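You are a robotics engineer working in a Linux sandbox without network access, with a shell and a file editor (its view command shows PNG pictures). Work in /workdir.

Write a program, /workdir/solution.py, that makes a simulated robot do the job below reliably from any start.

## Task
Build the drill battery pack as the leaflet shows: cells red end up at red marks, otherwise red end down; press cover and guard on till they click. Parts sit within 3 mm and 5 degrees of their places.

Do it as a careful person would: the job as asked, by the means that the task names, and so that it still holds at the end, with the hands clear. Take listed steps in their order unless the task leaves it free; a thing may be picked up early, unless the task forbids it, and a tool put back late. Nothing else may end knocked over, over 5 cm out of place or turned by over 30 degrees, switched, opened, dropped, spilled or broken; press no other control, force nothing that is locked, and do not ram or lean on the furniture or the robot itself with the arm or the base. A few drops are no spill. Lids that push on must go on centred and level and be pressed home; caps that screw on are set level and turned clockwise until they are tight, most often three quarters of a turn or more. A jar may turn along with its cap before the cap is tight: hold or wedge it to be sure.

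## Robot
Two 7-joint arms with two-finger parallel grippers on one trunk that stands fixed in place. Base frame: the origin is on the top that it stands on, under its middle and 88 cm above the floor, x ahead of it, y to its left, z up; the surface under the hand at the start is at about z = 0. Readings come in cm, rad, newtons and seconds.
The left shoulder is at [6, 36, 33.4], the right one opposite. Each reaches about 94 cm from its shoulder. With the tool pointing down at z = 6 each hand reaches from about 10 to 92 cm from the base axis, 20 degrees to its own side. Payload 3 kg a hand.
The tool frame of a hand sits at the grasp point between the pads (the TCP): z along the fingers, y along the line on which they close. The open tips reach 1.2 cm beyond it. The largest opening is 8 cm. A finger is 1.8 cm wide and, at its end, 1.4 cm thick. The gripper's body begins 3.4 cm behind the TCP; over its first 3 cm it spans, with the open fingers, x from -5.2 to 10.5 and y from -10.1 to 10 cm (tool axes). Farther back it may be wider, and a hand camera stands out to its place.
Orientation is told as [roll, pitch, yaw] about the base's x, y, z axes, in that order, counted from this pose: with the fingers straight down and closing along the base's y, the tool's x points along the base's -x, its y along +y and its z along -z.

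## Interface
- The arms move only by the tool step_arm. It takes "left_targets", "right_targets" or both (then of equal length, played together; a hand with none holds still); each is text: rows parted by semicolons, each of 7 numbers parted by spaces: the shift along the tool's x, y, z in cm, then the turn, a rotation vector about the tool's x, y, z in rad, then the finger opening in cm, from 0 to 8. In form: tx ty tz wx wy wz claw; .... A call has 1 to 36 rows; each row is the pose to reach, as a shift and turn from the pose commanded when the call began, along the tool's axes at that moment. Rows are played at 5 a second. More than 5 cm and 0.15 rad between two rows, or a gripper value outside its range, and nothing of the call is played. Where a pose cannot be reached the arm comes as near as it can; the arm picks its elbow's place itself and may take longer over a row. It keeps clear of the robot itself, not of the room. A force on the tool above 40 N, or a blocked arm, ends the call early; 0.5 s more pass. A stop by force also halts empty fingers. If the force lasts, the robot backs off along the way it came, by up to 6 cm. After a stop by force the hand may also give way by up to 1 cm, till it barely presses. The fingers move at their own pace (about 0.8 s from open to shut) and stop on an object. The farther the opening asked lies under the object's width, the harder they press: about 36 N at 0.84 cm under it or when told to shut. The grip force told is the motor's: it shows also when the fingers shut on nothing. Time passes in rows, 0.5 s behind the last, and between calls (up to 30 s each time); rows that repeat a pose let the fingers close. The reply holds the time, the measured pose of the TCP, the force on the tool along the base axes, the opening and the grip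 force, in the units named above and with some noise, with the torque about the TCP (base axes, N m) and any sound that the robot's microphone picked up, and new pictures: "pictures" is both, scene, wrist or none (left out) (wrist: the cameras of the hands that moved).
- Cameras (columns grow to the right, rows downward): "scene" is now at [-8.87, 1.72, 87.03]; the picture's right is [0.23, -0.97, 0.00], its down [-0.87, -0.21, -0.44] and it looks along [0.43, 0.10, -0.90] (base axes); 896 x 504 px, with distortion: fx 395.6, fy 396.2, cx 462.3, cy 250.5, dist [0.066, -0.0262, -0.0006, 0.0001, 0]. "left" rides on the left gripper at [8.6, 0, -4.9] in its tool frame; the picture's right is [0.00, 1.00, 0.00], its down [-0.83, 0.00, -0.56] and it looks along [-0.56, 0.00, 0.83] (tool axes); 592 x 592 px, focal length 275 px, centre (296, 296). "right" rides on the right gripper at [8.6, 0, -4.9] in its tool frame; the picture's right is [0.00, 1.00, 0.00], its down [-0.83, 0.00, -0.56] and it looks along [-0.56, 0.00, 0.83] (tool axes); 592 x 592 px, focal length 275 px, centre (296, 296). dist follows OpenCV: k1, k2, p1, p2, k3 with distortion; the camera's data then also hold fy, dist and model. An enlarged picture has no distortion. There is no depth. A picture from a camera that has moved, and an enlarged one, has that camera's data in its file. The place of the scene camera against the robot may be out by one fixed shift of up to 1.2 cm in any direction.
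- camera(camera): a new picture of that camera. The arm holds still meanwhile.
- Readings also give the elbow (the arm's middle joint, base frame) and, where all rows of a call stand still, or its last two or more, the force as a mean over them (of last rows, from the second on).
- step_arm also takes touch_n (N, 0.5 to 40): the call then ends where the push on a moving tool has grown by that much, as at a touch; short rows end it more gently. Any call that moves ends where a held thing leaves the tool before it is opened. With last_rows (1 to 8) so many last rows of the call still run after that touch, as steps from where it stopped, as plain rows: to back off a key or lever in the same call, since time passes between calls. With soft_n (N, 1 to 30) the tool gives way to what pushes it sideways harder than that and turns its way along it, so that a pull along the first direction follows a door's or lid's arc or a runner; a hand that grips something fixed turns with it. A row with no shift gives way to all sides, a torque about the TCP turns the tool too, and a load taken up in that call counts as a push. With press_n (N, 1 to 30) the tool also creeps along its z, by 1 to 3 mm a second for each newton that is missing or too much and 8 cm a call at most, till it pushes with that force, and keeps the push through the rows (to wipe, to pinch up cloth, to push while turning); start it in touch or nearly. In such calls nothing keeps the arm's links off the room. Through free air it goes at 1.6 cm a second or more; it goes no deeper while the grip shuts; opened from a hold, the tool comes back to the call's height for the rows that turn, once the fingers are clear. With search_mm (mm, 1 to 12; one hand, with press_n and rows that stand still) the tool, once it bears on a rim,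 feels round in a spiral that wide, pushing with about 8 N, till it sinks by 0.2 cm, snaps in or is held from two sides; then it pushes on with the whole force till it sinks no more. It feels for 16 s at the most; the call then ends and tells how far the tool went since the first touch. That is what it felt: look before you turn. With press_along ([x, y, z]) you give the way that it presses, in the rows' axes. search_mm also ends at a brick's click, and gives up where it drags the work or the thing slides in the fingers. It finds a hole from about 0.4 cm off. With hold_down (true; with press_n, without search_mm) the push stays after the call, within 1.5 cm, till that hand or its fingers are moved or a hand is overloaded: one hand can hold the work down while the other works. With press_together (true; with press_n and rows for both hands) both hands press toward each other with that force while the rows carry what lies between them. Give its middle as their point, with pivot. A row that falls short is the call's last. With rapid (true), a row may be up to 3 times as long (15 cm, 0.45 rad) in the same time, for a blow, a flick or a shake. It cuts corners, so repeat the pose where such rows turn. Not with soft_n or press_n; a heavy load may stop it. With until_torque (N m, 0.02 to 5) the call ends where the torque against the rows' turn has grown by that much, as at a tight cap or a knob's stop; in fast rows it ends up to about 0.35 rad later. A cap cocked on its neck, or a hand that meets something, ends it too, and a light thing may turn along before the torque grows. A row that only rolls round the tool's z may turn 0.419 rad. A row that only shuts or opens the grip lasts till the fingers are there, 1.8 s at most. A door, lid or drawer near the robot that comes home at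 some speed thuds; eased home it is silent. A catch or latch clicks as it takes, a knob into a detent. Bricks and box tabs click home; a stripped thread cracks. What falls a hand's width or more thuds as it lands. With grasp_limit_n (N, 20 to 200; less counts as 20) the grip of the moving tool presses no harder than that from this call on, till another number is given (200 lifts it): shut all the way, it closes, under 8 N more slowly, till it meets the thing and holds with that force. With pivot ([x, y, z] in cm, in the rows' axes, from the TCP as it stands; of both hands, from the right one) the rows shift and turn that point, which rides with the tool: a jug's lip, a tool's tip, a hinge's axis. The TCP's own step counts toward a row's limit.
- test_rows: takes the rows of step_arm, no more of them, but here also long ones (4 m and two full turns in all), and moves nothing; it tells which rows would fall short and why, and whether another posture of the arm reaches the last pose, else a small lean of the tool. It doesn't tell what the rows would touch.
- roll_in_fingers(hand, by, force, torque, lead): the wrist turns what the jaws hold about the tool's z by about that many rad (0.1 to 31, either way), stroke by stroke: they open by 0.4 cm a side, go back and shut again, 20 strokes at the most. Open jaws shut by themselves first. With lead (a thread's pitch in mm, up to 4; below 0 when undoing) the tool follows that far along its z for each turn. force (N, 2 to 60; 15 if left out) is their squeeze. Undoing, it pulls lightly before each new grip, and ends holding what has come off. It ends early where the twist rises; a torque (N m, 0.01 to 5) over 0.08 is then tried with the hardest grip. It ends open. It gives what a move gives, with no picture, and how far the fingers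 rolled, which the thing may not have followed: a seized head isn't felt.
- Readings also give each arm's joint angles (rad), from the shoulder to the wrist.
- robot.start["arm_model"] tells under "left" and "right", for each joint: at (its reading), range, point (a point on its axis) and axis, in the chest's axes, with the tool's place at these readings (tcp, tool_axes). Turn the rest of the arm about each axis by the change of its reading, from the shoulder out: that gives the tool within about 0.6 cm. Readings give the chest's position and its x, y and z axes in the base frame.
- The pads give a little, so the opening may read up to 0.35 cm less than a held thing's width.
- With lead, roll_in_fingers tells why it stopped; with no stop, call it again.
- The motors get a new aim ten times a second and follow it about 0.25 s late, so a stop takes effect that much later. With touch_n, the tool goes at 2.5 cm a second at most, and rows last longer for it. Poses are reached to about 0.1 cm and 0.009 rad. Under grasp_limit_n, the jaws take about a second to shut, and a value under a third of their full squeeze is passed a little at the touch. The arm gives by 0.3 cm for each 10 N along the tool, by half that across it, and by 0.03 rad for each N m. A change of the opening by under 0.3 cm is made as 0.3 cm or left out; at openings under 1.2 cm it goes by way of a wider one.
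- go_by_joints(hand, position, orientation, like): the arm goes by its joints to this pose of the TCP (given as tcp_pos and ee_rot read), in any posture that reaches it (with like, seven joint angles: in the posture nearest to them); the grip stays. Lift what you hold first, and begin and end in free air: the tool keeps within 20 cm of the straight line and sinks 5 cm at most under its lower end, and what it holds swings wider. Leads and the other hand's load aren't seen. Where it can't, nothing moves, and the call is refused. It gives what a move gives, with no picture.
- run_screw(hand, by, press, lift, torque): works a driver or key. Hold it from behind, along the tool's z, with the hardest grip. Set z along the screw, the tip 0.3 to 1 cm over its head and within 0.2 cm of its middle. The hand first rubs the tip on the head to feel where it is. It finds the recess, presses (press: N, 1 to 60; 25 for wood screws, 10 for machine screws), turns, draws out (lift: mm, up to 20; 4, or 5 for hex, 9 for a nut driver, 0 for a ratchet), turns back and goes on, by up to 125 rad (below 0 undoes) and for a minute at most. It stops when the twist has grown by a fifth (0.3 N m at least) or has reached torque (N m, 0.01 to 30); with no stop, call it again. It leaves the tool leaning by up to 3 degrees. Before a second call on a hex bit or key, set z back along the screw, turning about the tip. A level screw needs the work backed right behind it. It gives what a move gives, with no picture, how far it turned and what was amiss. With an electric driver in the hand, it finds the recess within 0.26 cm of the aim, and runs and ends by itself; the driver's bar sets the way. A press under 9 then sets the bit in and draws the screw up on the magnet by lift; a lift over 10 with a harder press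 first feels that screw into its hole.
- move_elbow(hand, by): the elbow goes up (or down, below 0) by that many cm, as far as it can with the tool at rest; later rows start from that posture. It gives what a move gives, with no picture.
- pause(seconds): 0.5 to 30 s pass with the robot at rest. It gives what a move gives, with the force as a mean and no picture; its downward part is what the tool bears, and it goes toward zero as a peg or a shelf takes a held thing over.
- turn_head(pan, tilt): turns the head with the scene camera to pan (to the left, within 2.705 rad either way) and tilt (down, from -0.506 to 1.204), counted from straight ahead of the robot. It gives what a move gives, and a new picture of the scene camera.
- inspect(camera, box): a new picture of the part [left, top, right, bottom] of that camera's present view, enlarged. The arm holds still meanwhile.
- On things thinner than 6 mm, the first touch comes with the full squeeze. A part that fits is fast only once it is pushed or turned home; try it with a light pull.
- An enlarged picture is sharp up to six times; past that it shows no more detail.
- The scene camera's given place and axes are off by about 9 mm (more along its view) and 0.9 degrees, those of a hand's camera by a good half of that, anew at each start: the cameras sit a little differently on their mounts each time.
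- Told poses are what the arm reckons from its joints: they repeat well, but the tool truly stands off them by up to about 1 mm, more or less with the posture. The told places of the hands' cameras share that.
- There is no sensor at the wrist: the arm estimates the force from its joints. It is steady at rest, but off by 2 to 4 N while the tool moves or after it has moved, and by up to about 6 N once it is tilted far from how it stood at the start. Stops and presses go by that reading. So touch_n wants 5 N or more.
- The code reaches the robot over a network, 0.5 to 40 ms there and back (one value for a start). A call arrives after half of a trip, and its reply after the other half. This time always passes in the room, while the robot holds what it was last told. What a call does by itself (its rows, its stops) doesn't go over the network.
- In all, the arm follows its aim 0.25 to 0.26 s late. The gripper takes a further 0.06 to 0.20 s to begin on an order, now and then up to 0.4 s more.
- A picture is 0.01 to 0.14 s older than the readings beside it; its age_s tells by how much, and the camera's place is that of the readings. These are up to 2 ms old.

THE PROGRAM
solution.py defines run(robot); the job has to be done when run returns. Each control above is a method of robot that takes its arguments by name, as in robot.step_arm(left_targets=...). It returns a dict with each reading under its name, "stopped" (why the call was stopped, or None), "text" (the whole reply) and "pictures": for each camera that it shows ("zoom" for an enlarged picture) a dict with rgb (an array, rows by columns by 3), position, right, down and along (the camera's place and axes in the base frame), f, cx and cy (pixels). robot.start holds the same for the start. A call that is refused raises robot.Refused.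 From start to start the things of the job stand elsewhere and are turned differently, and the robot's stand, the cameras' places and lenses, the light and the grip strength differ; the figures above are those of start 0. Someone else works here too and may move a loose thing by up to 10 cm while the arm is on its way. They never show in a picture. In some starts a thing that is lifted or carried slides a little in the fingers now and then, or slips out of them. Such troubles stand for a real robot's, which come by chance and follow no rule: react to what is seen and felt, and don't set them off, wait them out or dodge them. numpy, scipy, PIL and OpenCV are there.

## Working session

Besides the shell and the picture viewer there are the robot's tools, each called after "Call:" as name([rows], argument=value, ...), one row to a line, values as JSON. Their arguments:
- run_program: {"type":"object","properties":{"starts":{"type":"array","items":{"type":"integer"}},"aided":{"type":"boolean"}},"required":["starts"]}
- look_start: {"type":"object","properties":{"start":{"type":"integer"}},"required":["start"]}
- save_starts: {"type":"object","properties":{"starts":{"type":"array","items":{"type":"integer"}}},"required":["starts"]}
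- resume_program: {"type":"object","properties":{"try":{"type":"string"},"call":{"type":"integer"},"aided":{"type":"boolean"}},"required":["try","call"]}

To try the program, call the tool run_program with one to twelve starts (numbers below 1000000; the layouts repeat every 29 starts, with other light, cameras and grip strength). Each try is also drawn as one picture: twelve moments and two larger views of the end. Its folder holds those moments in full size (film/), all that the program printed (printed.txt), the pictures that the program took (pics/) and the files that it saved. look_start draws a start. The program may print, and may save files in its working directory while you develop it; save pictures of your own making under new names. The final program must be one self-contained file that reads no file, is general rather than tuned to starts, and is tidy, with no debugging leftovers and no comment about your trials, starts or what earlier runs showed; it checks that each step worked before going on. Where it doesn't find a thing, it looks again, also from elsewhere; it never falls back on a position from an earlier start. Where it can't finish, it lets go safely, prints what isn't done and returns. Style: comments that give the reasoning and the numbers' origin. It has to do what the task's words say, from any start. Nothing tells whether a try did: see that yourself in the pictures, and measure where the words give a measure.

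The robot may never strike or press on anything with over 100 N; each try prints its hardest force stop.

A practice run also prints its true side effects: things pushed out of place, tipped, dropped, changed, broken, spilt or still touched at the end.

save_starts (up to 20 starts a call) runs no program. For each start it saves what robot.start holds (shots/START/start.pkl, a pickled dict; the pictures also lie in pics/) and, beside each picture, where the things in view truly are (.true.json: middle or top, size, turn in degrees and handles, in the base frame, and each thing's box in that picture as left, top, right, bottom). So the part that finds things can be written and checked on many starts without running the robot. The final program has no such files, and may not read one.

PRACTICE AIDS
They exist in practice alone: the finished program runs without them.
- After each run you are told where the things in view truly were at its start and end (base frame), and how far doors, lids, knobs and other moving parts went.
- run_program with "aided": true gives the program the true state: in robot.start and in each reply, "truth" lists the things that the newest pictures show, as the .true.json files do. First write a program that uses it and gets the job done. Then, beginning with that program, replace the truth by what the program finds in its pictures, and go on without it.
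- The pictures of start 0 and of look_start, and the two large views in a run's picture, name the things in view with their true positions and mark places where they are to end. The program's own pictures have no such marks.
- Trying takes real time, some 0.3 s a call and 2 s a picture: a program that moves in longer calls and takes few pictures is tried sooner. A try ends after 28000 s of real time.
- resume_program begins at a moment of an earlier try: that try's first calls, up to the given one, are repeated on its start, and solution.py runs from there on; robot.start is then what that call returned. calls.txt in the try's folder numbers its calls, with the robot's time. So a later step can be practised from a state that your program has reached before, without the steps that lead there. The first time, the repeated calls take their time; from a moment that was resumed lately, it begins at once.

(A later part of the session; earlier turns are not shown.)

Call:
run_program(starts=[210,212,213,221,218,195,196,197,198,199,206,217])

```text
start 210: the program ran to its end; ended at 493 s after 284 calls; force stops 0; side effects: none; picture: runs/039_start210/film.png
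truly, at the start (base frame, cm): pack cell middle [32.3, 34.8, 3.1], turned -90.0 degrees; pack cell middle [32.3, 29.6, 3.1], turned 90.0 degrees; pack cell middle [32.3, 24.4, 3.1], turned -90.0 degrees; pack cell middle [32.3, 19.2, 3.1], turned -90.0 degrees; pack cell middle [32.3, 14.0, 3.1], turned 90.0 degrees; pack cell middle [38.5, 34.8, 3.1], turned -90.0 degrees; pack cell middle [38.5, 29.6, 3.1], turned -90.0 degrees; pack cell middle [38.5, 24.4, 3.1], turned 90.0 degrees; pack cell middle [38.5, 19.2, 3.1], turned 90.0 degrees; pack cell middle [46.0, 19.5, 1.1], turned 93.0 degrees; link plate middle [20.0, -15.0, 3.1], turned 158.0 degrees; pack cover middle [39.0, -17.6, 4.5], turned 92.0 degrees; contact guard middle [24.2, 17.0, 1.7], turned 2.0 degrees; tire inflator plug middle [69.7, 5.0, 20.0], turned -90.0 degrees; hydraulic press ram middle [57.0, 62.0, 26.8], slid to 0.0 (shut 0.0, open 7.0); tire inflator air chuck middle [54.0, -8.0, 14.3], turned -90.0 degrees
truly, at the end (base frame, cm): pack cell middle [25.7, 0.3, 3.4], turned 60.0 degrees; pack cell middle [25.7, 5.7, 3.4], turned 149.0 degrees; pack cell middle [29.9, 0.4, 3.4], turned -106.0 degrees; pack cell middle [29.9, 5.6, 3.4], turned 1.0 degrees; pack cell middle [29.9, 8.3, 3.4], turned 73.0 degrees; pack cell middle [25.7, 3.1, 3.4], turned -98.0 degrees; pack cell middle [25.8, 8.3, 3.4], turned -176.0 degrees; pack cell middle [29.9, -2.2, 3.4], turned 92.0 degrees; pack cell middle [29.9, 3.0, 3.4], turned 71.0 degrees; pack cell middle [25.7, -2.3, 3.4], turned -16.0 degrees; link plate middle [27.8, 3.0, 7.8], turned -90.0 degrees; pack cover middle [27.8, 3.0, 5.7], turned -90.0 degrees; contact guard middle [27.8, 0.4, 10.1], turned -90.0 degrees; arbor press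 lever middle [60.0, -47.3, 35.0], turned to -0.0 degrees (shut 0.0, open 110.0); hydraulic press ram middle [57.0, 62.0, 26.8], slid to 0.0 (shut 0.0, open 7.0); battery pack leaflet middle [23.2, 65.8, 13.3], turned -58.0 degrees
truly, parts that move: hydraulic press ram slides from 0 (shut) to 70 (open) mm: 0 at the start, 0 to 0 on the way, 0 at the end; tire inflator pressure dial turns from 0 (shut) to 120 (open) degrees: 0 at the start, 0 to 0 on the way, 0 at the end; tire inflator start button slides from 0 (shut) to 4 (open) mm: -0 at the start, -0 to -0 on the way, -0 at the end; locks drawer slides from 0 (shut) to 352 (open) mm: 0 at the start, 0 to 0 on the way, 0 at the end; arbor press lever turns from 0 (shut) to 110 (open) degrees: -0 at the start, -0 to -0 on the way, -0 at the end
Trouble: the left hand did not get above the plate.
The pack is built.

start 212: the program ran to its end; ended at 606 s after 337 calls; force stops 0; side effects: none; picture: runs/039_start212/film.png
truly, at the start (base frame, cm): pack cell middle [32.3, 44.8, 3.1], turned -90.0 degrees; pack cell middle [32.3, 39.6, 3.1], turned 90.0 degrees; pack cell middle [32.3, 34.4, 3.1], turned -90.0 degrees; pack cell middle [32.3, 29.2, 3.1], turned -90.0 degrees; pack cell middle [32.3, 24.0, 3.1], turned 90.0 degrees; pack cell middle [38.0, 51.5, 1.1], turned 176.0 degrees; pack cell middle [38.5, 39.6, 3.1], turned -90.0 degrees; pack cell middle [38.5, 34.4, 3.1], turned 90.0 degrees; pack cell middle [38.5, 29.2, 3.1], turned 90.0 degrees; pack cell middle [34.9, 18.9, 3.1], turned -26.0 degrees; link plate middle [20.5, -10.9, 3.2], turned -122.0 degrees; pack cover middle [37.4, -9.2, 4.5], turned -90.0 degrees; contact guard middle [43.8, 39.3, 1.3],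 turned -90.0 degrees; tire inflator air chuck middle [54.0, 2.0, 14.3], turned -90.0 degrees; tire inflator plug middle [69.7, 15.0, 20.0], turned -90.0 degrees; ball pressurizer cap middle [65.0, 37.0, 22.8], turned 90.0 degrees
truly, at the end (base frame, cm): link plate middle [27.8, 13.1, 7.8], turned -90.0 degrees; pack cover middle [27.8, 13.0, 5.7], turned -90.0 degrees; contact guard middle [27.8, 10.4, 10.1], turned 90.0 degrees; arbor press lever middle [59.9, -37.3, 35.0], turned to -0.0 degrees (shut 0.0, open 110.0); hydraulic press ram middle [57.0, 72.0, 26.8], slid to 0.0 (shut 0.0, open 7.0); bench vise moving jaw middle [34.0, -73.4, 8.7], slid to 0.0 (shut -4.0, open 5.9)
truly, parts that move: hydraulic press ram slides from 0 (shut) to 70 (open) mm: 0 at the start, 0 to 0 on the way, 0 at the end; tire inflator start button slides from 0 (shut) to 4 (open) mm: -0 at the start, -0 to -0 on the way, -0 at the end; tire inflator pressure dial turns from 0 (shut) to 120 (open) degrees: 0 at the start, 0 to 0 on the way, 0 at the end; arbor press lever turns from 0 (shut) to 110 (open) degrees: -0 at the start, -0 to -0 on the way, -0 at the end; spanners drawer slides from 0 (shut) to 352 (open) mm: 0 at the start, 0 to 0 on the way, 0 at the end; bench vise moving jaw slides from -40 (shut) to 59 (open) mm: 0 at the start, 0 to 0 on the way, 0 at the end
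Trouble: the plate slipped out of the right hand.
Trouble: the cover is not where it was.
The pack is built.

start 213: the program ran to its end; ended at 792 s after 412 calls; force stops 0; side effects: none; picture: runs/039_start213/film.png
truly, at the start (base frame, cm): pack cell middle [30.9, 41.5, 1.1], turned -1.0 degrees; pack cell middle [32.3, 29.6, 3.1], turned 90.0 degrees; pack cell middle [28.7, 23.4, 3.1], turned 93.0 degrees; pack cell middle [29.1, 18.0, 3.1], turned 67.0 degrees; pack cell middle [32.3, 14.0, 3.1], turned 90.0 degrees; pack cell middle [41.6, 35.7, 3.1], turned 53.0 degrees; pack cell middle [41.9, 31.4, 3.1], turned -115.0 degrees; pack cell middle [38.5, 24.4, 3.1], turned 90.0 degrees; pack cell middle [38.5, 19.2, 3.1], turned 90.0 degrees; pack cell middle [46.0, 13.4, 1.1], turned 90.0 degrees; link plate middle [23.9, -11.7, 3.2], turned 10.0 degrees; pack cover middle [40.2, -22.4, 4.5], turned 96.0 degrees; contact guard middle [41.9, -7.6, 1.7], turned -86.0 degrees; hydraulic press ram middle [57.0, 62.0, 26.8], slid to 0.0 (shut 0.0, open 7.0); tire inflator air chuck middle [54.0, -8.0, 14.3], turned -90.0 degrees; tire inflator plug middle [69.7, 5.0, 20.0], turned -90.0 degrees
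truly, at the end (base frame, cm): link plate middle [27.9, 3.0, 7.8], turned -90.0 degrees; pack cover middle [27.9, 3.0, 5.7], turned -90.0 degrees; contact guard middle [27.9, 0.4, 10.1], turned -90.0 degrees; arbor press lever middle [59.9, -47.3, 35.0], turned to -0.0 degrees (shut 0.0, open 110.0); hydraulic press ram middle [57.0, 62.0, 26.8], slid to 0.0 (shut 0.0, open 7.0); battery pack leaflet middle [16.9, 68.6, 13.3], turned -66.0 degrees; arbor press ram middle [65.0, -54.0, 24.8], slid to -0.0 (shut 0.0, open 6.0); maple block middle [32.0, -54.0, 3.5], turned 100.0 degrees
truly, parts that move: hydraulic press ram slides from 0 (shut) to 70 (open) mm: 0 at the start, 0 to 0 on the way, 0 at the end; tire inflator pressure dial turns from 0 (shut) to 120 (open) degrees: 0 at the start, 0 to 0 on the way, 0 at the end; arbor press lever turns from 0 (shut) to 110 (open) degrees: -0 at the start, -0 to -0 on the way, -0 at the end; tire inflator start button slides from 0 (shut) to 4 (open) mm: -0 at the start, -0 to -0 on the way, -0 at the end; arbor press ram slides from 0 (shut) to 60 (open) mm: -0 at the start, -0 to -0 on the way, -0 at the end; measuring drawer slides from 0 (shut) to 352 (open) mm: 0 at the start, 0 to 0 on the way, 0 at the end
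Trouble: the cell slipped out of the right hand.
Trouble: the cell met something before it was down.
Trouble: no hand can take the cell.
Trouble: the right hand has no clear way.
The pack is built.

start 221: the program ran to its end; ended at 505 s after 283 calls; force stops 0; side effects: none; picture: runs/039_start221/film.png
truly, at the start (base frame, cm): pack cell middle [28.6, 39.7, 3.1], turned -148.0 degrees; pack cell middle [32.3, 34.6, 3.1], turned 90.0 degrees; pack cell middle [28.6, 27.8, 3.1], turned -17.0 degrees; pack cell middle [32.3, 24.2, 3.1], turned -90.0 degrees; pack cell middle [32.3, 19.0, 3.1], turned 90.0 degrees; pack cell middle [41.9, 40.1, 3.1], turned 170.0 degrees; pack cell middle [46.5, 32.8, 1.1], turned 90.0 degrees; pack cell middle [38.5, 29.4, 3.1], turned 90.0 degrees; pack cell middle [38.5, 24.2, 3.1], turned 90.0 degrees; pack cell middle [40.6, 11.3, 3.1], turned 42.0 degrees; link plate middle [24.2, -12.8, 3.2], turned 54.0 degrees; pack cover middle [37.4, -14.2, 4.5], turned -90.0 degrees; contact guard middle [22.4, 32.2, 1.7], turned -159.0 degrees; tire inflator plug middle [69.7, 10.0, 20.0], turned -90.0 degrees; hydraulic press ram middle [57.0, 67.0, 26.8], slid to 0.0 (shut 0.0, open 7.0); tire inflator air chuck middle [54.0, -3.0, 14.3], turned -90.0 degrees
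truly, at the end (base frame, cm): pack cell middle [29.9, 5.4, 3.4], turned -26.0 degrees; pack cell middle [30.0, 10.6, 3.4], turned -4.0 degrees; pack cell middle [29.9, 13.3, 3.4], turned 65.0 degrees; pack cell middle [29.9, 2.7, 3.4], turned 83.0 degrees; pack cell middle [30.0, 8.0, 3.4], turned 84.0 degrees; link plate middle [27.8, 8.0, 7.8], turned -90.0 degrees; pack cover middle [27.9, 8.0, 5.7], turned -90.0 degrees; contact guard middle [27.9, 5.4, 10.1], turned 90.0 degrees; arbor press lever middle [59.9, -42.3, 35.0], turned to -0.0 degrees (shut 0.0, open 110.0); hydraulic press ram middle [57.0, 67.0, 26.8], slid to 0.0 (shut 0.0, open 7.0); battery pack leaflet middle [23.1, 72.0, 13.3], turned -72.0 degrees; arbor press ram middle [65.0, -49.0, 24.8], slid to -0.0 (shut 0.0, open 6.0)
truly, parts that move: hydraulic press ram slides from 0 (shut) to 70 (open) mm: 0 at the start, 0 to 0 on the way, 0 at the end; arbor press lever turns from 0 (shut) to 110 (open) degrees: -0 at the start, -0 to -0 on the way, -0 at the end; tire inflator pressure dial turns from 0 (shut) to 120 (open) degrees: 0 at the start, 0 to 0 on the way, 0 at the end; tire inflator start button slides from 0 (shut) to 4 (open) mm: -0 at the start, -0 to -0 on the way, -0 at the end; arbor press ram slides from 0 (shut) to 60 (open) mm: -0 at the start, -0 to -0 on the way, -0 at the end
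The pack is built.

start 218: the program ran to its end; ended at 576 s after 303 calls; force stops 0; side effects: none; picture: runs/039_start218/film.png
truly, at the start (base frame, cm): pack cell middle [29.3, 43.8, 3.1], turned 1.0 degrees; pack cell middle [32.3, 39.6, 3.1], turned 90.0 degrees; pack cell middle [32.3, 34.4, 3.1], turned -90.0 degrees; pack cell middle [32.3, 29.2, 3.1], turned -90.0 degrees; pack cell middle [32.3, 24.0, 3.1], turned 90.0 degrees; pack cell middle [46.3, 41.6, 1.1], turned -92.0 degrees; pack cell middle [38.5, 39.6, 3.1], turned -90.0 degrees; pack cell middle [38.5, 34.4, 3.1], turned 90.0 degrees; pack cell middle [38.5, 29.2, 3.1], turned 90.0 degrees; pack cell middle [35.5, 13.6, 3.1], turned 178.0 degrees; link plate middle [21.9, -7.9, 3.2], turned 114.0 degrees; pack cover middle [36.1, -11.3, 4.5], turned -87.0 degrees; contact guard middle [22.8, 27.6, 1.7], turned -75.0 degrees; tire inflator plug middle [69.7, 15.0, 20.0], turned -90.0 degrees; tire inflator air chuck middle [54.0, 2.0, 14.3], turned -90.0 degrees; tire inflator middle [53.8, 10.0, 8.2], turned -90.0 degrees
truly, at the end (base frame, cm): link plate middle [27.9, 13.0, 7.8], turned -90.0 degrees; pack cover middle [27.9, 12.9, 5.7], turned -90.0 degrees; contact guard middle [27.9, 10.3, 10.1], turned -90.0 degrees; arbor press lever middle [59.9, -37.3, 35.0], turned to -0.0 degrees (shut 0.0, open 110.0); hydraulic press ram middle [57.0, 72.0, 26.8], slid to 0.0 (shut 0.0, open 7.0); bench vise moving jaw middle [34.0, -73.4, 8.7], slid to 0.0 (shut -4.0, open 5.9); battery pack leaflet middle [24.7, 73.8, 13.3], turned -70.0 degrees
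truly, parts that move: tire inflator pressure dial turns from 0 (shut) to 120 (open) degrees: 0 at the start, 0 to 0 on the way, 0 at the end; tire inflator start button slides from 0 (shut) to 4 (open) mm: -0 at the start, -0 to -0 on the way, -0 at the end; arbor press lever turns from 0 (shut) to 110 (open) degrees: -0 at the start, -0 to -0 on the way, -0 at the end; hydraulic press ram slides from 0 (shut) to 70 (open) mm: 0 at the start, 0 to 0 on the way, 0 at the end; bench vise moving jaw slides from -40 (shut) to 59 (open) mm: 0 at the start, 0 to 0 on the way, 0 at the end
Trouble: the cover is not where it was.
The pack is built.

start 195: the program ran to its end; ended at 565 s after 291 calls; force stops 0; side effects: none; picture: runs/039_start195/film.png
truly, at the start (base frame, cm): pack cell middle [28.7, 45.6, 3.1], turned -27.0 degrees; pack cell middle [32.3, 39.6, 3.1], turned 90.0 degrees; pack cell middle [32.3, 34.4, 3.1], turned -90.0 degrees; pack cell middle [28.3, 26.2, 3.1], turned -114.0 degrees; pack cell middle [32.3, 24.0, 3.1], turned 90.0 degrees; pack cell middle [37.0, 49.4, 2.2], turned -168.0 degrees; pack cell middle [38.5, 39.6, 3.1], turned -90.0 degrees; pack cell middle [38.5, 34.4, 3.1], turned 90.0 degrees; pack cell middle [38.5, 29.2, 3.1], turned 90.0 degrees; pack cell middle [38.5, 24.0, 3.1], turned -90.0 degrees; link plate middle [26.0, -9.2, 3.2], turned -90.0 degrees; pack cover middle [37.4, -9.2, 4.5], turned -90.0 degrees; contact guard middle [36.2, 12.9, 1.7], turned -75.0 degrees; tire inflator air chuck middle [54.0, 2.0, 14.3], turned -90.0 degrees; tire inflator plug middle [69.7, 15.0, 20.0], turned -90.0 degrees; tire inflator middle [53.8, 10.0, 8.2], turned -90.0 degrees
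truly, at the end (base frame, cm): pack cell middle [25.8, 7.5, 3.4], turned 95.0 degrees; link plate middle [27.8, 12.8, 7.8], turned -90.0 degrees; pack cover middle [27.8, 12.8, 5.7], turned -90.0 degrees; contact guard middle [27.8, 10.2, 10.1], turned -90.0 degrees; arbor press lever middle [59.9, -37.3, 35.0], turned to -0.0 degrees (shut 0.0, open 110.0); hydraulic press ram middle [57.0, 72.0, 26.8], slid to 0.0 (shut 0.0, open 7.0); bench vise moving jaw middle [34.0, -73.4, 8.7], slid to 0.0 (shut -4.0, open 5.9)
truly, parts that move: tire inflator pressure dial turns from 0 (shut) to 120 (open) degrees: 0 at the start, 0 to 0 on the way, 0 at the end; tire inflator start button slides from 0 (shut) to 4 (open) mm: -0 at the start, -0 to -0 on the way, -0 at the end; hydraulic press ram slides from 0 (shut) to 70 (open) mm: 0 at the start, 0 to 0 on the way, 0 at the end; arbor press lever turns from 0 (shut) to 110 (open) degrees: -0 at the start, -0 to -0 on the way, -0 at the end; bench vise moving jaw slides from -40 (shut) to 59 (open) mm: 0 at the start, 0 to 0 on the way, 0 at the end
Trouble: the left hand has no room to set the cell down.
The pack is built.

start 196: the program ran to its end; ended at 522 s after 279 calls; force stops 0; side effects: none; picture: runs/039_start196/film.png
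truly, at the start (base frame, cm): pack cell middle [36.0, 49.3, 2.2], turned 142.0 degrees; pack cell middle [32.3, 39.6, 3.1], turned 90.0 degrees; pack cell middle [32.3, 34.4, 3.1], turned -90.0 degrees; pack cell middle [32.3, 29.2, 3.1], turned -90.0 degrees; pack cell middle [32.3, 24.0, 3.1], turned 90.0 degrees; pack cell middle [38.5, 44.8, 3.1], turned -90.0 degrees; pack cell middle [38.5, 39.6, 3.1], turned -90.0 degrees; pack cell middle [38.5, 34.4, 3.1], turned 90.0 degrees; pack cell middle [38.5, 29.2, 3.1], turned 90.0 degrees; pack cell middle [35.0, 16.8, 3.1], turned 157.0 degrees; link plate middle [23.7, -4.5, 3.2], turned 33.0 degrees; pack cover middle [37.4, -9.2, 4.5], turned -90.0 degrees; contact guard middle [42.7, 8.7, 1.7], turned 60.0 degrees; tire inflator air chuck middle [54.0, 2.0, 14.3], turned -90.0 degrees; tire inflator plug middle [69.7, 15.0, 20.0], turned -90.0 degrees; tire inflator middle [53.8, 10.0, 8.2], turned -90.0 degrees
truly, at the end (base frame, cm): link plate middle [27.9, 13.0, 7.8], turned -90.0 degrees; pack cover middle [27.9, 13.0, 5.7], turned -90.0 degrees; contact guard middle [27.9, 10.4, 10.1], turned -90.0 degrees; arbor press lever middle [59.9, -37.3, 35.0], turned to -0.0 degrees (shut 0.0, open 110.0); hydraulic press ram middle [57.0, 72.0, 26.8], slid to 0.0 (shut 0.0, open 7.0); bench vise moving jaw middle [34.0, -73.4, 8.7], slid to 0.0 (shut -4.0, open 5.9)
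truly, parts that move: hydraulic press ram slides from 0 (shut) to 70 (open) mm: 0 at the start, 0 to 0 on the way, 0 at the end; tire inflator start button slides from 0 (shut) to 4 (open) mm: -0 at the start, -0 to -0 on the way, -0 at the end; tire inflator pressure dial turns from 0 (shut) to 120 (open) degrees: 0 at the start, 0 to 0 on the way, 0 at the end; arbor press lever turns from 0 (shut) to 110 (open) degrees: -0 at the start, -0 to -0 on the way, -0 at the end; bench vise moving jaw slides from -40 (shut) to 59 (open) mm: 0 at the start, 0 to 0 on the way, 0 at the end
The pack is built.

start 197: the program ran to its end; ended at 716 s after 390 calls; force stops 0; side effects: none; picture: runs/039_start197/film.png
truly, at the start (base frame, cm): pack cell middle [29.7, 49.2, 2.2], turned -66.0 degrees; pack cell middle [32.3, 39.6, 3.1], turned 90.0 degrees; pack cell middle [28.4, 31.0, 3.1], turned 84.0 degrees; pack cell middle [32.3, 29.2, 3.1], turned -90.0 degrees; pack cell middle [32.3, 24.0, 3.1], turned 90.0 degrees; pack cell middle [36.1, 49.3, 2.2], turned -134.0 degrees; pack cell middle [38.5, 39.6, 3.1], turned -90.0 degrees; pack cell middle [38.5, 34.4, 3.1], turned 90.0 degrees; pack cell middle [38.5, 29.2, 3.1], turned 90.0 degrees; pack cell middle [44.2, 20.8, 2.2], turned -39.0 degrees; link plate middle [19.8, -11.2, 3.1], turned -140.0 degrees; pack cover middle [39.0, -5.6, 4.5], turned -78.0 degrees; contact guard middle [41.1, 13.9, 1.7], turned 110.0 degrees; tire inflator plug middle [69.7, 15.0, 20.0], turned -90.0 degrees; tire inflator air chuck middle [54.0, 2.0, 14.3], turned -90.0 degrees; hydraulic press ram middle [57.0, 72.0, 26.8], slid to 0.0 (shut 0.0, open 7.0)
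truly, at the end (base frame, cm): pack cell middle [25.8, 10.3, 3.4], turned 146.0 degrees; link plate middle [27.9, 12.9, 7.8], turned -90.0 degrees; pack cover middle [27.9, 12.9, 5.7], turned -90.0 degrees; contact guard middle [27.9, 10.3, 10.1], turned 90.0 degrees; arbor press lever middle [59.9, -37.3, 35.0], turned to -0.0 degrees (shut 0.0, open 110.0); bench vise moving jaw middle [34.0, -73.4, 8.7], slid to 0.0 (shut -4.0, open 5.9)
truly, parts that move: hydraulic press ram slides from 0 (shut) to 70 (open) mm: 0 at the start, 0 to 0 on the way, 0 at the end; tire inflator pressure dial turns from 0 (shut) to 120 (open) degrees: 0 at the start, 0 to 0 on the way, 0 at the end; tire inflator start button slides from 0 (shut) to 4 (open) mm: -0 at the start, -0 to -0 on the way, -0 at the end; bench vise moving jaw slides from -40 (shut) to 59 (open) mm: 0 at the start, 0 to 0 on the way, 0 at the end; arbor press ram slides from 0 (shut) to 60 (open) mm: -0 at the start, -0 to -0 on the way, -0 at the end; arbor press lever turns from 0 (shut) to 110 (open) degrees: -0 at the start, -0 to -0 on the way, -0 at the end
Trouble: the cell slipped out of the right hand.
Trouble: the cell slipped out of the right hand.
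Trouble: the left hand touched something on its way to the cell.
The pack is built.

start 198: the program ran to its end; ended at 633 s after 339 calls; force stops 0; side effects: none; picture: runs/039_start198/film.png
truly, at the start (base frame, cm): pack cell middle [32.3, 34.8, 3.1], turned -90.0 degrees; pack cell middle [32.3, 29.6, 3.1], turned 90.0 degrees; pack cell middle [32.3, 24.4, 3.1], turned -90.0 degrees; pack cell middle [32.3, 19.2, 3.1], turned -90.0 degrees; pack cell middle [32.3, 14.0, 3.1], turned 90.0 degrees; pack cell middle [38.3, 39.4, 2.2], turned -8.0 degrees; pack cell middle [44.4, 28.8, 2.2], turned -170.0 degrees; pack cell middle [38.5, 24.4, 3.1], turned 90.0 degrees; pack cell middle [38.5, 19.2, 3.1], turned 90.0 degrees; pack cell middle [42.8, 13.9, 3.1], turned -155.0 degrees; link plate middle [22.1, -15.5, 3.2], turned -167.0 degrees; pack cover middle [38.7, -19.2, 4.5], turned 103.0 degrees; contact guard middle [35.6, 2.2, 1.7], turned 140.0 degrees; tire inflator plug middle [69.7, 5.0, 20.0], turned -90.0 degrees; tire inflator air chuck middle [54.0, -8.0, 14.3], turned -90.0 degrees; hydraulic press ram middle [57.0, 62.0, 26.8], slid to 0.0 (shut 0.0, open 7.0)
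truly, at the end (base frame, cm): pack cell middle [29.9, 0.4, 3.4], turned -77.0 degrees; pack cell middle [30.0, 5.7, 3.4], turned -30.0 degrees; pack cell middle [25.8, 0.4, 3.4], turned 171.0 degrees; pack cell middle [25.8, -2.2, 3.4], turned -21.0 degrees; pack cell middle [29.9, 3.1, 3.4], turned 95.0 degrees; pack cell middle [25.8, 3.0, 3.4], turned 153.0 degrees; link plate middle [27.8, 3.1, 7.8], turned -90.0 degrees; pack cover middle [27.9, 3.1, 5.7], turned -90.0 degrees; contact guard middle [27.9, 0.5, 10.1], turned -90.0 degrees; arbor press lever middle [60.0, -47.3, 35.0], turned to -0.0 degrees (shut 0.0, open 110.0); hydraulic press ram middle [57.0, 62.0, 26.8], slid to 0.0 (shut 0.0, open 7.0); battery pack leaflet middle [24.3, 66.4, 13.3], turned -77.0 degrees; arbor press ram middle [65.0, -54.0, 24.8], slid to -0.0 (shut 0.0, open 6.0); maple block middle [32.0, -54.0, 3.5], turned 100.0 degrees
truly, parts that move: hydraulic press ram slides from 0 (shut) to 70 (open) mm: 0 at the start, 0 to 0 on the way, 0 at the end; tire inflator pressure dial turns from 0 (shut) to 120 (open) degrees: 0 at the start, 0 to 0 on the way, 0 at the end; tire inflator start button slides from 0 (shut) to 4 (open) mm: -0 at the start, -0 to -0 on the way, -0 at the end; locks drawer slides from 0 (shut) to 352 (open) mm: 0 at the start, 0 to 0 on the way, 0 at the end; arbor press lever turns from 0 (shut) to 110 (open) degrees: -0 at the start, -0 to -0 on the way, -0 at the end; arbor press ram slides from 0 (shut) to 60 (open) mm: -0 at the start, -0 to -0 on the way, -0 at the end
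Trouble: the cell slipped out of the right hand.
Trouble: the plate slipped out of the left hand.
The pack is built.

start 199: the program ran to its end; ended at 813 s after 365 calls; force stops 0; side effects: none; picture: runs/039_start199/film.png
truly, at the start (base frame, cm): pack cell middle [36.7, 48.7, 2.2], turned -85.0 degrees; pack cell middle [32.3, 39.6, 3.1], turned 90.0 degrees; pack cell middle [32.3, 34.4, 3.1], turned -90.0 degrees; pack cell middle [32.3, 29.2, 3.1], turned -90.0 degrees; pack cell middle [32.3, 24.0, 3.1], turned 90.0 degrees; pack cell middle [38.5, 44.8, 3.1], turned -90.0 degrees; pack cell middle [38.5, 39.6, 3.1], turned -90.0 degrees; pack cell middle [38.5, 34.4, 3.1], turned 90.0 degrees; pack cell middle [38.5, 29.2, 3.1], turned 90.0 degrees; pack cell middle [38.4, 17.6, 3.1], turned 168.0 degrees; link plate middle [21.0, -11.4, 3.2], turned -132.0 degrees; pack cover middle [37.4, -9.2, 4.5], turned -90.0 degrees; contact guard middle [35.7, 8.8, 1.7], turned -61.0 degrees; tire inflator air chuck middle [54.0, 2.0, 14.3], turned -90.0 degrees; ball pressurizer cap middle [65.0, 37.0, 22.8], turned 90.0 degrees; hydraulic press ram middle [57.0, 72.0, 26.8], slid to 0.0 (shut 0.0, open 7.0)
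truly, at the end (base frame, cm): pack cell middle [45.1, 17.7, 1.1], turned 148.0 degrees; pack cell middle [25.7, 15.6, 3.5], turned 102.0 degrees; pack cell middle [25.8, 18.2, 3.5], turned -168.0 degrees; pack cell middle [30.0, 10.3, 3.5], turned -94.0 degrees; pack cell middle [29.9, 18.3, 3.5], turned 41.0 degrees; pack cell middle [25.7, 10.4, 3.5], turned -97.0 degrees; pack cell middle [25.7, 12.9, 3.5], turned -56.0 degrees; pack cell middle [30.0, 7.7, 3.5], turned 71.0 degrees; pack cell middle [29.9, 13.0, 3.5], turned 65.0 degrees; pack cell middle [29.9, 15.7, 3.5], turned -94.0 degrees; link plate middle [21.0, -11.4, 3.2], turned -132.0 degrees; pack cover middle [37.4, -9.2, 4.5], turned -90.0 degrees; contact guard middle [35.7, 8.8, 1.7], turned -61.0 degrees; arbor press lever middle [59.9, -37.3, 35.0], turned to -0.0 degrees (shut 0.0, open 110.0); hydraulic press ram middle [57.0, 72.0, 26.8], slid to 0.0 (shut 0.0, open 7.0); bench vise moving jaw middle [34.0, -73.4, 8.7], slid to 0.0 (shut -4.0, open 5.9)
truly, parts that move: hydraulic press ram slides from 0 (shut) to 70 (open) mm: 0 at the start, 0 to 0 on the way, 0 at the end; tire inflator start button slides from 0 (shut) to 4 (open) mm: -0 at the start, -0 to -0 on the way, -0 at the end; tire inflator pressure dial turns from 0 (shut) to 120 (open) degrees: 0 at the start, 0 to 0 on the way, 0 at the end; arbor press lever turns from 0 (shut) to 110 (open) degrees: -0 at the start, -0 to -0 on the way, -0 at the end; bench vise moving jaw slides from -40 (shut) to 59 (open) mm: 0 at the start, 0 to 0 on the way, 0 at the end
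Trouble: the left hand has no room to set the cell down.
Trouble: the cell slipped out of the left hand.
Trouble: no hand can take the cell.
Trouble: no hand can take the cell.
Trouble: no hand can take the cell.
Trouble: no hand can take the cell.
Trouble: no hand can take the cell.
Trouble: no hand can take the cell.
Not done: 1 of the cells, the plate, the cover, the guard.

start 206: the program ran to its end; ended at 228 s after 251 calls; force stops 0; side effects: none; picture: runs/039_start206/film.png
truly, at the start (base frame, cm): pack cell middle [32.3, 44.8, 3.1], turned -90.0 degrees; pack cell middle [32.3, 39.6, 3.1], turned 90.0 degrees; pack cell middle [32.3, 34.4, 3.1], turned -90.0 degrees; pack cell middle [32.3, 29.2, 3.1], turned -90.0 degrees; pack cell middle [32.3, 24.0, 3.1], turned 90.0 degrees; pack cell middle [38.5, 44.8, 3.1], turned -90.0 degrees; pack cell middle [38.5, 39.6, 3.1], turned -90.0 degrees; pack cell middle [38.5, 34.4, 3.1], turned 90.0 degrees; pack cell middle [38.5, 29.2, 3.1], turned 90.0 degrees; pack cell middle [36.4, 20.0, 3.1], turned -80.0 degrees; link plate middle [22.8, -16.3, 3.2], turned 88.0 degrees; pack cover middle [37.9, -6.1, 4.5], turned 83.0 degrees; contact guard middle [44.5, 13.7, 1.3], turned -65.0 degrees; tire inflator air chuck middle [54.0, 2.0, 14.3], turned -90.0 degrees; tire inflator plug middle [69.7, 15.0, 20.0], turned -90.0 degrees; hydraulic press ram middle [57.0, 72.0, 26.8], slid to 0.0 (shut 0.0, open 7.0)
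truly, at the end (base frame, cm): pack cell middle [32.3, 44.8, 3.1], turned -90.0 degrees; pack cell middle [32.3, 39.6, 3.1], turned 90.0 degrees; pack cell middle [32.3, 34.4, 3.1], turned -90.0 degrees; pack cell middle [32.3, 29.2, 3.1], turned -90.0 degrees; pack cell middle [32.3, 24.0, 3.1], turned 90.0 degrees; pack cell middle [38.5, 44.8, 3.1], turned -90.0 degrees; pack cell middle [38.5, 39.6, 3.1], turned -90.0 degrees; pack cell middle [38.5, 34.4, 3.1], turned 90.0 degrees; pack cell middle [38.5, 29.2, 3.1], turned 90.0 degrees; pack cell middle [36.4, 20.0, 3.1], turned -80.0 degrees; link plate middle [22.8, -16.3, 3.2], turned 88.0 degrees; pack cover middle [37.9, -6.1, 4.5], turned 83.0 degrees; contact guard middle [34.8, 18.6, 2.9], turned -13.0 degrees; battery job board middle [31.8, 13.0, 0.8], turned -90.0 degrees; battery case middle [27.8, 13.0, 3.8], turned -90.0 degrees; tire inflator pressure dial middle [47.2, 15.5, 6.0], turned to 0.0 degrees (shut 0.0, open 120.0)
truly, parts that move: hydraulic press ram slides from 0 (shut) to 70 (open) mm: 0 at the start, 0 to 0 on the way, 0 at the end; tire inflator start button slides from 0 (shut) to 4 (open) mm: -0 at the start, -0 to -0 on the way, -0 at the end; tire inflator pressure dial turns from 0 (shut) to 120 (open) degrees: 0 at the start, 0 to 0 on the way, 0 at the end; bench vise moving jaw slides from -40 (shut) to 59 (open) mm: 0 at the start, 0 to 0 on the way, 0 at the end
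Trouble: the left hand did not get hold of the guard.
Trouble: the left hand has no clear way.
Trouble: the left hand has no clear way.
Trouble: the left hand has no clear way.
Trouble: the left hand has no clear way.
Trouble: the left hand has no clear way.
Trouble: the left hand has no clear way.
Trouble: the left hand has no clear way.
Trouble: the left hand did not get clear of the guard.
Not done: 10 of the cells, the plate, the cover, the guard.

start 217: the program ran to its end; ended at 633 s after 340 calls; force stops 0; side effects: none; picture: runs/039_start217/film.png
truly, at the start (base frame, cm): pack cell middle [28.7, 49.4, 2.2], turned 60.0 degrees; pack cell middle [32.3, 39.6, 3.1], turned 90.0 degrees; pack cell middle [28.6, 33.6, 3.1], turned 131.0 degrees; pack cell middle [32.3, 29.2, 3.1], turned -90.0 degrees; pack cell middle [32.3, 24.0, 3.1], turned 90.0 degrees; pack cell middle [35.5, 48.9, 2.2], turned -100.0 degrees; pack cell middle [46.2, 42.5, 1.1], turned 88.0 degrees; pack cell middle [38.5, 34.4, 3.1], turned 90.0 degrees; pack cell middle [38.5, 29.2, 3.1], turned 90.0 degrees; pack cell middle [40.4, 18.5, 3.1], turned -55.0 degrees; link plate middle [19.4, -11.0, 3.0], turned -26.0 degrees; pack cover middle [37.4, -9.2, 4.5], turned -90.0 degrees; contact guard middle [20.3, 29.8, 1.6], turned 32.0 degrees; tire inflator air chuck middle [54.0, 2.0, 14.3], turned -90.0 degrees; tire inflator plug middle [69.7, 15.0, 20.0], turned -90.0 degrees; tire inflator middle [53.8, 10.0, 8.2], turned -90.0 degrees
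truly, at the end (base frame, cm): link plate middle [27.9, 13.1, 7.8], turned -90.0 degrees; pack cover middle [27.9, 13.1, 5.7], turned -90.0 degrees; contact guard middle [27.9, 10.5, 10.1], turned 90.0 degrees; arbor press lever middle [59.9, -37.3, 35.0], turned to -0.0 degrees (shut 0.0, open 110.0); hydraulic press ram middle [57.0, 72.0, 26.8], slid to 0.0 (shut 0.0, open 7.0); bench vise moving jaw middle [34.0, -73.4, 8.7], slid to 0.0 (shut -4.0, open 5.9)
truly, parts that move: hydraulic press ram slides from 0 (shut) to 70 (open) mm: 0 at the start, 0 to 0 on the way, 0 at the end; tire inflator start button slides from 0 (shut) to 4 (open) mm: -0 at the start, -0 to -0 on the way, -0 at the end; tire inflator pressure dial turns from 0 (shut) to 120 (open) degrees: 0 at the start, 0 to 0 on the way, 0 at the end; arbor press lever turns from 0 (shut) to 110 (open) degrees: -0 at the start, -0 to -0 on the way, -0 at the end; bench vise moving jaw slides from -40 (shut) to 59 (open) mm: 0 at the start, 0 to 0 on the way, 0 at the end; measuring drawer slides from 0 (shut) to 352 (open) mm: 0 at the start, 0 to 0 on the way, 0 at the end; locks drawer slides from 0 (shut) to 352 (open) mm: 0 at the start, 0 to 0 on the way, 0 at the end
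Trouble: the cell is not where it was.
The pack is built.
```

```bash
cd /workdir; cp -r src bak/src_run039; sed -n '/ found /,$p' runs/039_start206/log.txt | cut -c1-230 | head -62; ls runs/039_start206
```

```text
 found True [('co', 38.0, -6.2, 1.0), ('pl', 22.8, -16.4, 1.0), ('gu', 44.4, 13.6, 0.96), ('ce', 32.3, 29.2, 1.0), ('ce', 36.4, 20.0, 1.0), ('ce', 32.3, 34.4, 1.0), ('ce', 38.5, 44.8, 1.0), ('ce', 32.3, 44.8, 1.0), ('ce', 38.5, 39
 route 19.5 guard [44.4 13.6  0.5] [0.28 0.02 0.96] l c7.6 tilt0.25 yaw19 gap 8 -> l c1.5 tilt0.25 yaw-0
  #41 86.5 go_b r [ 34.01 -16.22  38.01] o7.99 F [3.4, 2.9, -1.4] q [ 0.6 -0.4 -0.1  2.3  0.2  1.6  0.5]  
  #42 89.5 go_b r [ 27.94 -55.77  48.03] o7.99 F [1.0, 1.7, -0.7] q [-0.7 -0.8  0.   2.4  0.   1.6 -0.7]  
  #43 92.8 go_b l [42.79 14.21 39.98] o7.99 F [-1.9, 2.3, 0.3] q [ 0.8 -0.5 -0.1  2.4 -0.3  1.1  1.1]  
  #44 95.7 step l [42.72 14.19  8.64] o7.99 F [-3.1, 3.2, -1.3] q [ 0.6  0.2 -0.2  2.7 -0.9  0.2  1.6]  
  #45 camera
  refit 0.98 [-0.13   0.116  0.127] [0.03  0.012 0.018]
  #47 99.2 step l [42.61 14.22  2.76] o7.99 F [-2.2, 3.6, 1.6] q [ 0.9  0.4 -0.4  2.6 -1.1  0.1  2. ] {'touch_n': 8} 
  #48 100.7 step l [42.62 14.22  2.75] o0.00 F [-2.0, 3.6, 1.3] q [ 0.9  0.4 -0.4  2.6 -1.1  0.1  2. ]  
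  #49 102.2 step l [42.62 14.22  2.74] o7.99 F [-2.2, 3.6, 1.3] q [ 0.9  0.4 -0.4  2.6 -1.1  0.1  2. ]  
 TROUBLE the left hand did not get hold of the guard
  #51 105.2 step l [42.56 14.24 40.02] o7.99 F [-2.7, 0.8, -2.0] q [ 0.8 -0.5 -0.2  2.4 -0.4  1.1  1.2]  
  #52 108.5 go_b l [28.02 55.82 48.01] o7.99 F [0.8, 0.7, -1.6] q [-0.7 -0.8  0.   2.4  0.   1.6 -0.7]  
  #53 110.5 go_b r [ 33.99 -16.16  38.01] o7.99 F [0.7, -0.4, -0.8] q [-0.3 -0.9  0.7  2.5  0.5  1.4  0.1]  
  #54 113.3 go_b r [33.86 12.9  30.  ] o7.99 F [2.9, -1.1, -0.6] q [ 1.   0.3 -0.1  1.8  0.5  1.5  0.8]  
  #55 inspect
  cells [0.0, 0.01, 0.0, 0.01, 0.0, 0.0, 0.01, 0.0, 0.0, 0.0, 0.0, 0.01, 0.0, 0.0, 0.0, 0.02, 0.0, 0.0, 0.0, 0.0] 0
  #57 114.9 step r [33.82 12.91 40.05] o7.99 F [0.9, 1.1, -3.0] q [ 0.9  0.2 -0.1  1.6  0.5  1.7  0.8]  
  #58 119.5 go_b r [40.84 25.9  39.98] o7.99 F [-0.5, -2.2, -0.3] q [ 1.   0.5  0.1  1.2 -0.1  1.4 -2. ]  
  #59 camera
  #60 121.7 go_b r [39.35  7.91 30.03] o7.99 F [0.3, 2.1, 0.1] q [ 0.6  0.   0.3  2.1 -0.   1.  -2.2]  
  #61 camera
  #62 123.3 go_b r [ 37.81 -13.13  30.03] o7.99 F [0.1, -1.9, -0.4] q [ 0.6 -0.4 -0.   2.6 -0.   1.  -1.9]  
  #63 camera
  #64 127.5 go_b r [27.9  -9.08 37.96] o7.99 F [1.7, 1.5, -0.9] q [ 0.7 -0.4  0.   2.4  0.3  1.6  0.7]  
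  #65 camera
  #66 129.5 go_b r [25.82 20.94 38.03] o7.99 F [1.6, 0.3, -2.7] q [0.9 0.3 0.3 1.6 0.3 1.5 1.1]  
  #67 camera
 found True [('co', 37.9, -6.2, 1.0), ('pl', 22.8, -16.4, 1.0), ('gu', 45.0, 15.0, 1.0), ('ce', 38.3, 39.9, 0.98), ('ce', 32.4, 29.1, 1.0), ('ce', 36.4, 19.9, 1.0), ('ce', 32.4, 44.8, 1.0), ('ce', 32.3, 34.4, 1.0), ('ce', 32.3, 24
 route 26.7 guard [45. 15.  0.] [-0.  0.  1.] l c12.6 tilt0.45 yaw-1 gap 1.4 -> l c8.9 tilt0.45 yaw-90
  #68 161.1 go_b r [ 33.97 -16.23  37.96] o7.99 F [2.2, 1.6, -1.9] q [ 0.6 -0.4 -0.1  2.3  0.2  1.6  0.5]  
  #69 164.2 go_b r [ 27.99 -55.82  47.98] o7.99 F [1.8, -1.4, -0.6] q [-0.7 -0.8  0.   2.4  0.   1.6 -0.7]  
  #70 167.2 go_b l [44.23 14.97 40.01] o7.99 F [-2.0, 1.5, 0.7] q [ 0.7 -0.6 -0.1  2.6 -0.4  0.8  0.8]  
  #71 170.8 step l [44.22 15.04  8.31] o4.79 F [-1.5, 0.8, -0.6] q [-0.6  0.4  0.9  2.6 -1.9  0.4  2.1]  
  #72 camera
  refit 0.85 [0.368 0.086 0.008] [-0.002  0.     0.015]
  #74 174.3 step l [44.58 15.09  2.36] o4.79 F [-2.0, 2.5, 1.0] q [-0.7  0.8  1.   2.5 -2.1  0.7  2.1] {'touch_n': 8} 
  #75 175.6 step l [44.58 15.09  2.35] o3.30 F [-2.1, 2.4, 0.8] q [-0.7  0.8  1.   2.5 -2.1  0.7  2.1]  
  #76 178.4 step l [40.99 15.05  3.55] o3.30 F [-0.6, 2.1, -0.9] q [-0.9  1.   1.2  2.7 -2.1  1.   2. ] {'touch_n': 8} 
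 ASIDE
  #78 181.6 step l [41.03 15.11 39.98] o3.27 F [-1.5, 1.8, -2.9] q [-1.4  1.1  2.3  2.6 -1.1  1.4  1.4]  
  go_by_joints REFUSED it found no way there; nothing moved left [46.9 34.2 30. ] [ 0.   -0.45 -1.57] [-0.2 -0.3  0.1  2.5  0.6  1.1 -2. ]
  go_by_joints REFUSED it found no way there; nothing moved left [34.  16.2 38. ] [-0.   -0.45  0.  ] [ 0.7 -0.9  0.   2.8 -0.4  0.9  0.9]
  go_by_joints REFUSED it found no way there; nothing moved left [34.  16.2 38. ] [-0.   -0.45  0.  ] [ 0.7 -0.9  0.   2.8 -0.4  0.9  0.9]
  go_by_joints REFUSED it found no way there; nothing moved left [34.  16.2 38. ] [-0.   -0.45  0.  ] [ 0.7 -0.9  0.   2.8 -0.4  0.9  0.9]
  go_by_joints REFUSED it found no way there; nothing moved left [34.  16.2 40. ] [-0.   -0.45  0.  ] [ 0.7 -0.9  0.   2.8 -0.3  1.   0.9]
  go_by_joints REFUSED it found no way there; nothing moved left [46.9 34.2 30. ] [ 0.   -0.45 -1.57] [-0.2 -0.3  0.1  2.5  0.6  1.1 -2. ]
  go_by_joints REFUSED it found no way there; nothing moved left [34.  16.2 38. ] [ 0.   -0.45 -1.57] [ 0.1 -0.9  0.3  2.7  0.7  1.2 -1.5]
  go_by_joints REFUSED it found no way there; nothing moved left [34.  16.2 38. ] [ 0.   -0.45 -1.57] [ 0.1 -0.9  0.3  2.7  0.7  1.2 -1.5]
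  go_by_joints REFUSED it found no way there; nothing moved left [34.  16.2 38. ] [ 0.   -0.45 -1.57] [ 0.1 -0.9  0.3  2.7  0.7  1.2 -1.5]
  go_by_joints REFUSED it found no way there; nothing moved left [34.  16.2 40. ] [ 0.   -0.45 -1.57] [ 0.  -0.9  0.3  2.7  0.7  1.3 -1.5]
  go_by_joints REFUSED it found no way there; nothing moved left [46.9 34.2 30. ] [ 0.   -0.45 -1.57] [-0.2 -0.3  0.1  2.5  0.6  1.1 -2. ]
  go_by_joints REFUSED it found no way there; nothing moved left [34.  16.2 38. ] [-0. -0.  0.] [ 0.6 -0.7 -0.   2.6 -0.   1.2  0.6]
  go_by_joints REFUSED it found no way there; nothing moved left [34.  16.2 38. ] [-0. -0.  0.] [ 0.6 -0.7 -0.   2.6 -0.   1.2  0.6]
  go_by_joints REFUSED it found no way there; nothing moved left [34.  16.2 38. ] [-0. -0.  0.] [ 0.6 -0.7 -0.   2.6 -0.   1.2  0.6]
  go_by_joints REFUSED it found no way there; nothing moved left [34.  16.2 40. ] [-0. -0.  0.] [ 0.6 -0.7 -0.   2.5 -0.   1.3  0.6]
  go_by_joints REFUSED it found no way there; nothing moved left [46.9 34.2 30. ] [ 0.   -0.45 -1.57] [-0.2 -0.3  0.1  2.5  0.6  1.1 -2. ]
  #80 184.5 step l [33.99 16.26 37.93] o3.27 F [0.0, 0.6, 0.5] q [-1.5  1.2  2.5  2.7 -1.1  1.5  1.4]  
  #81 move_elbow
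 TROUBLE the left hand has no clear way
 ASIDE
calls.txt
film
film.png
log.txt
pics
printed.txt
solution.py
views040.pkl
views067.pkl
```

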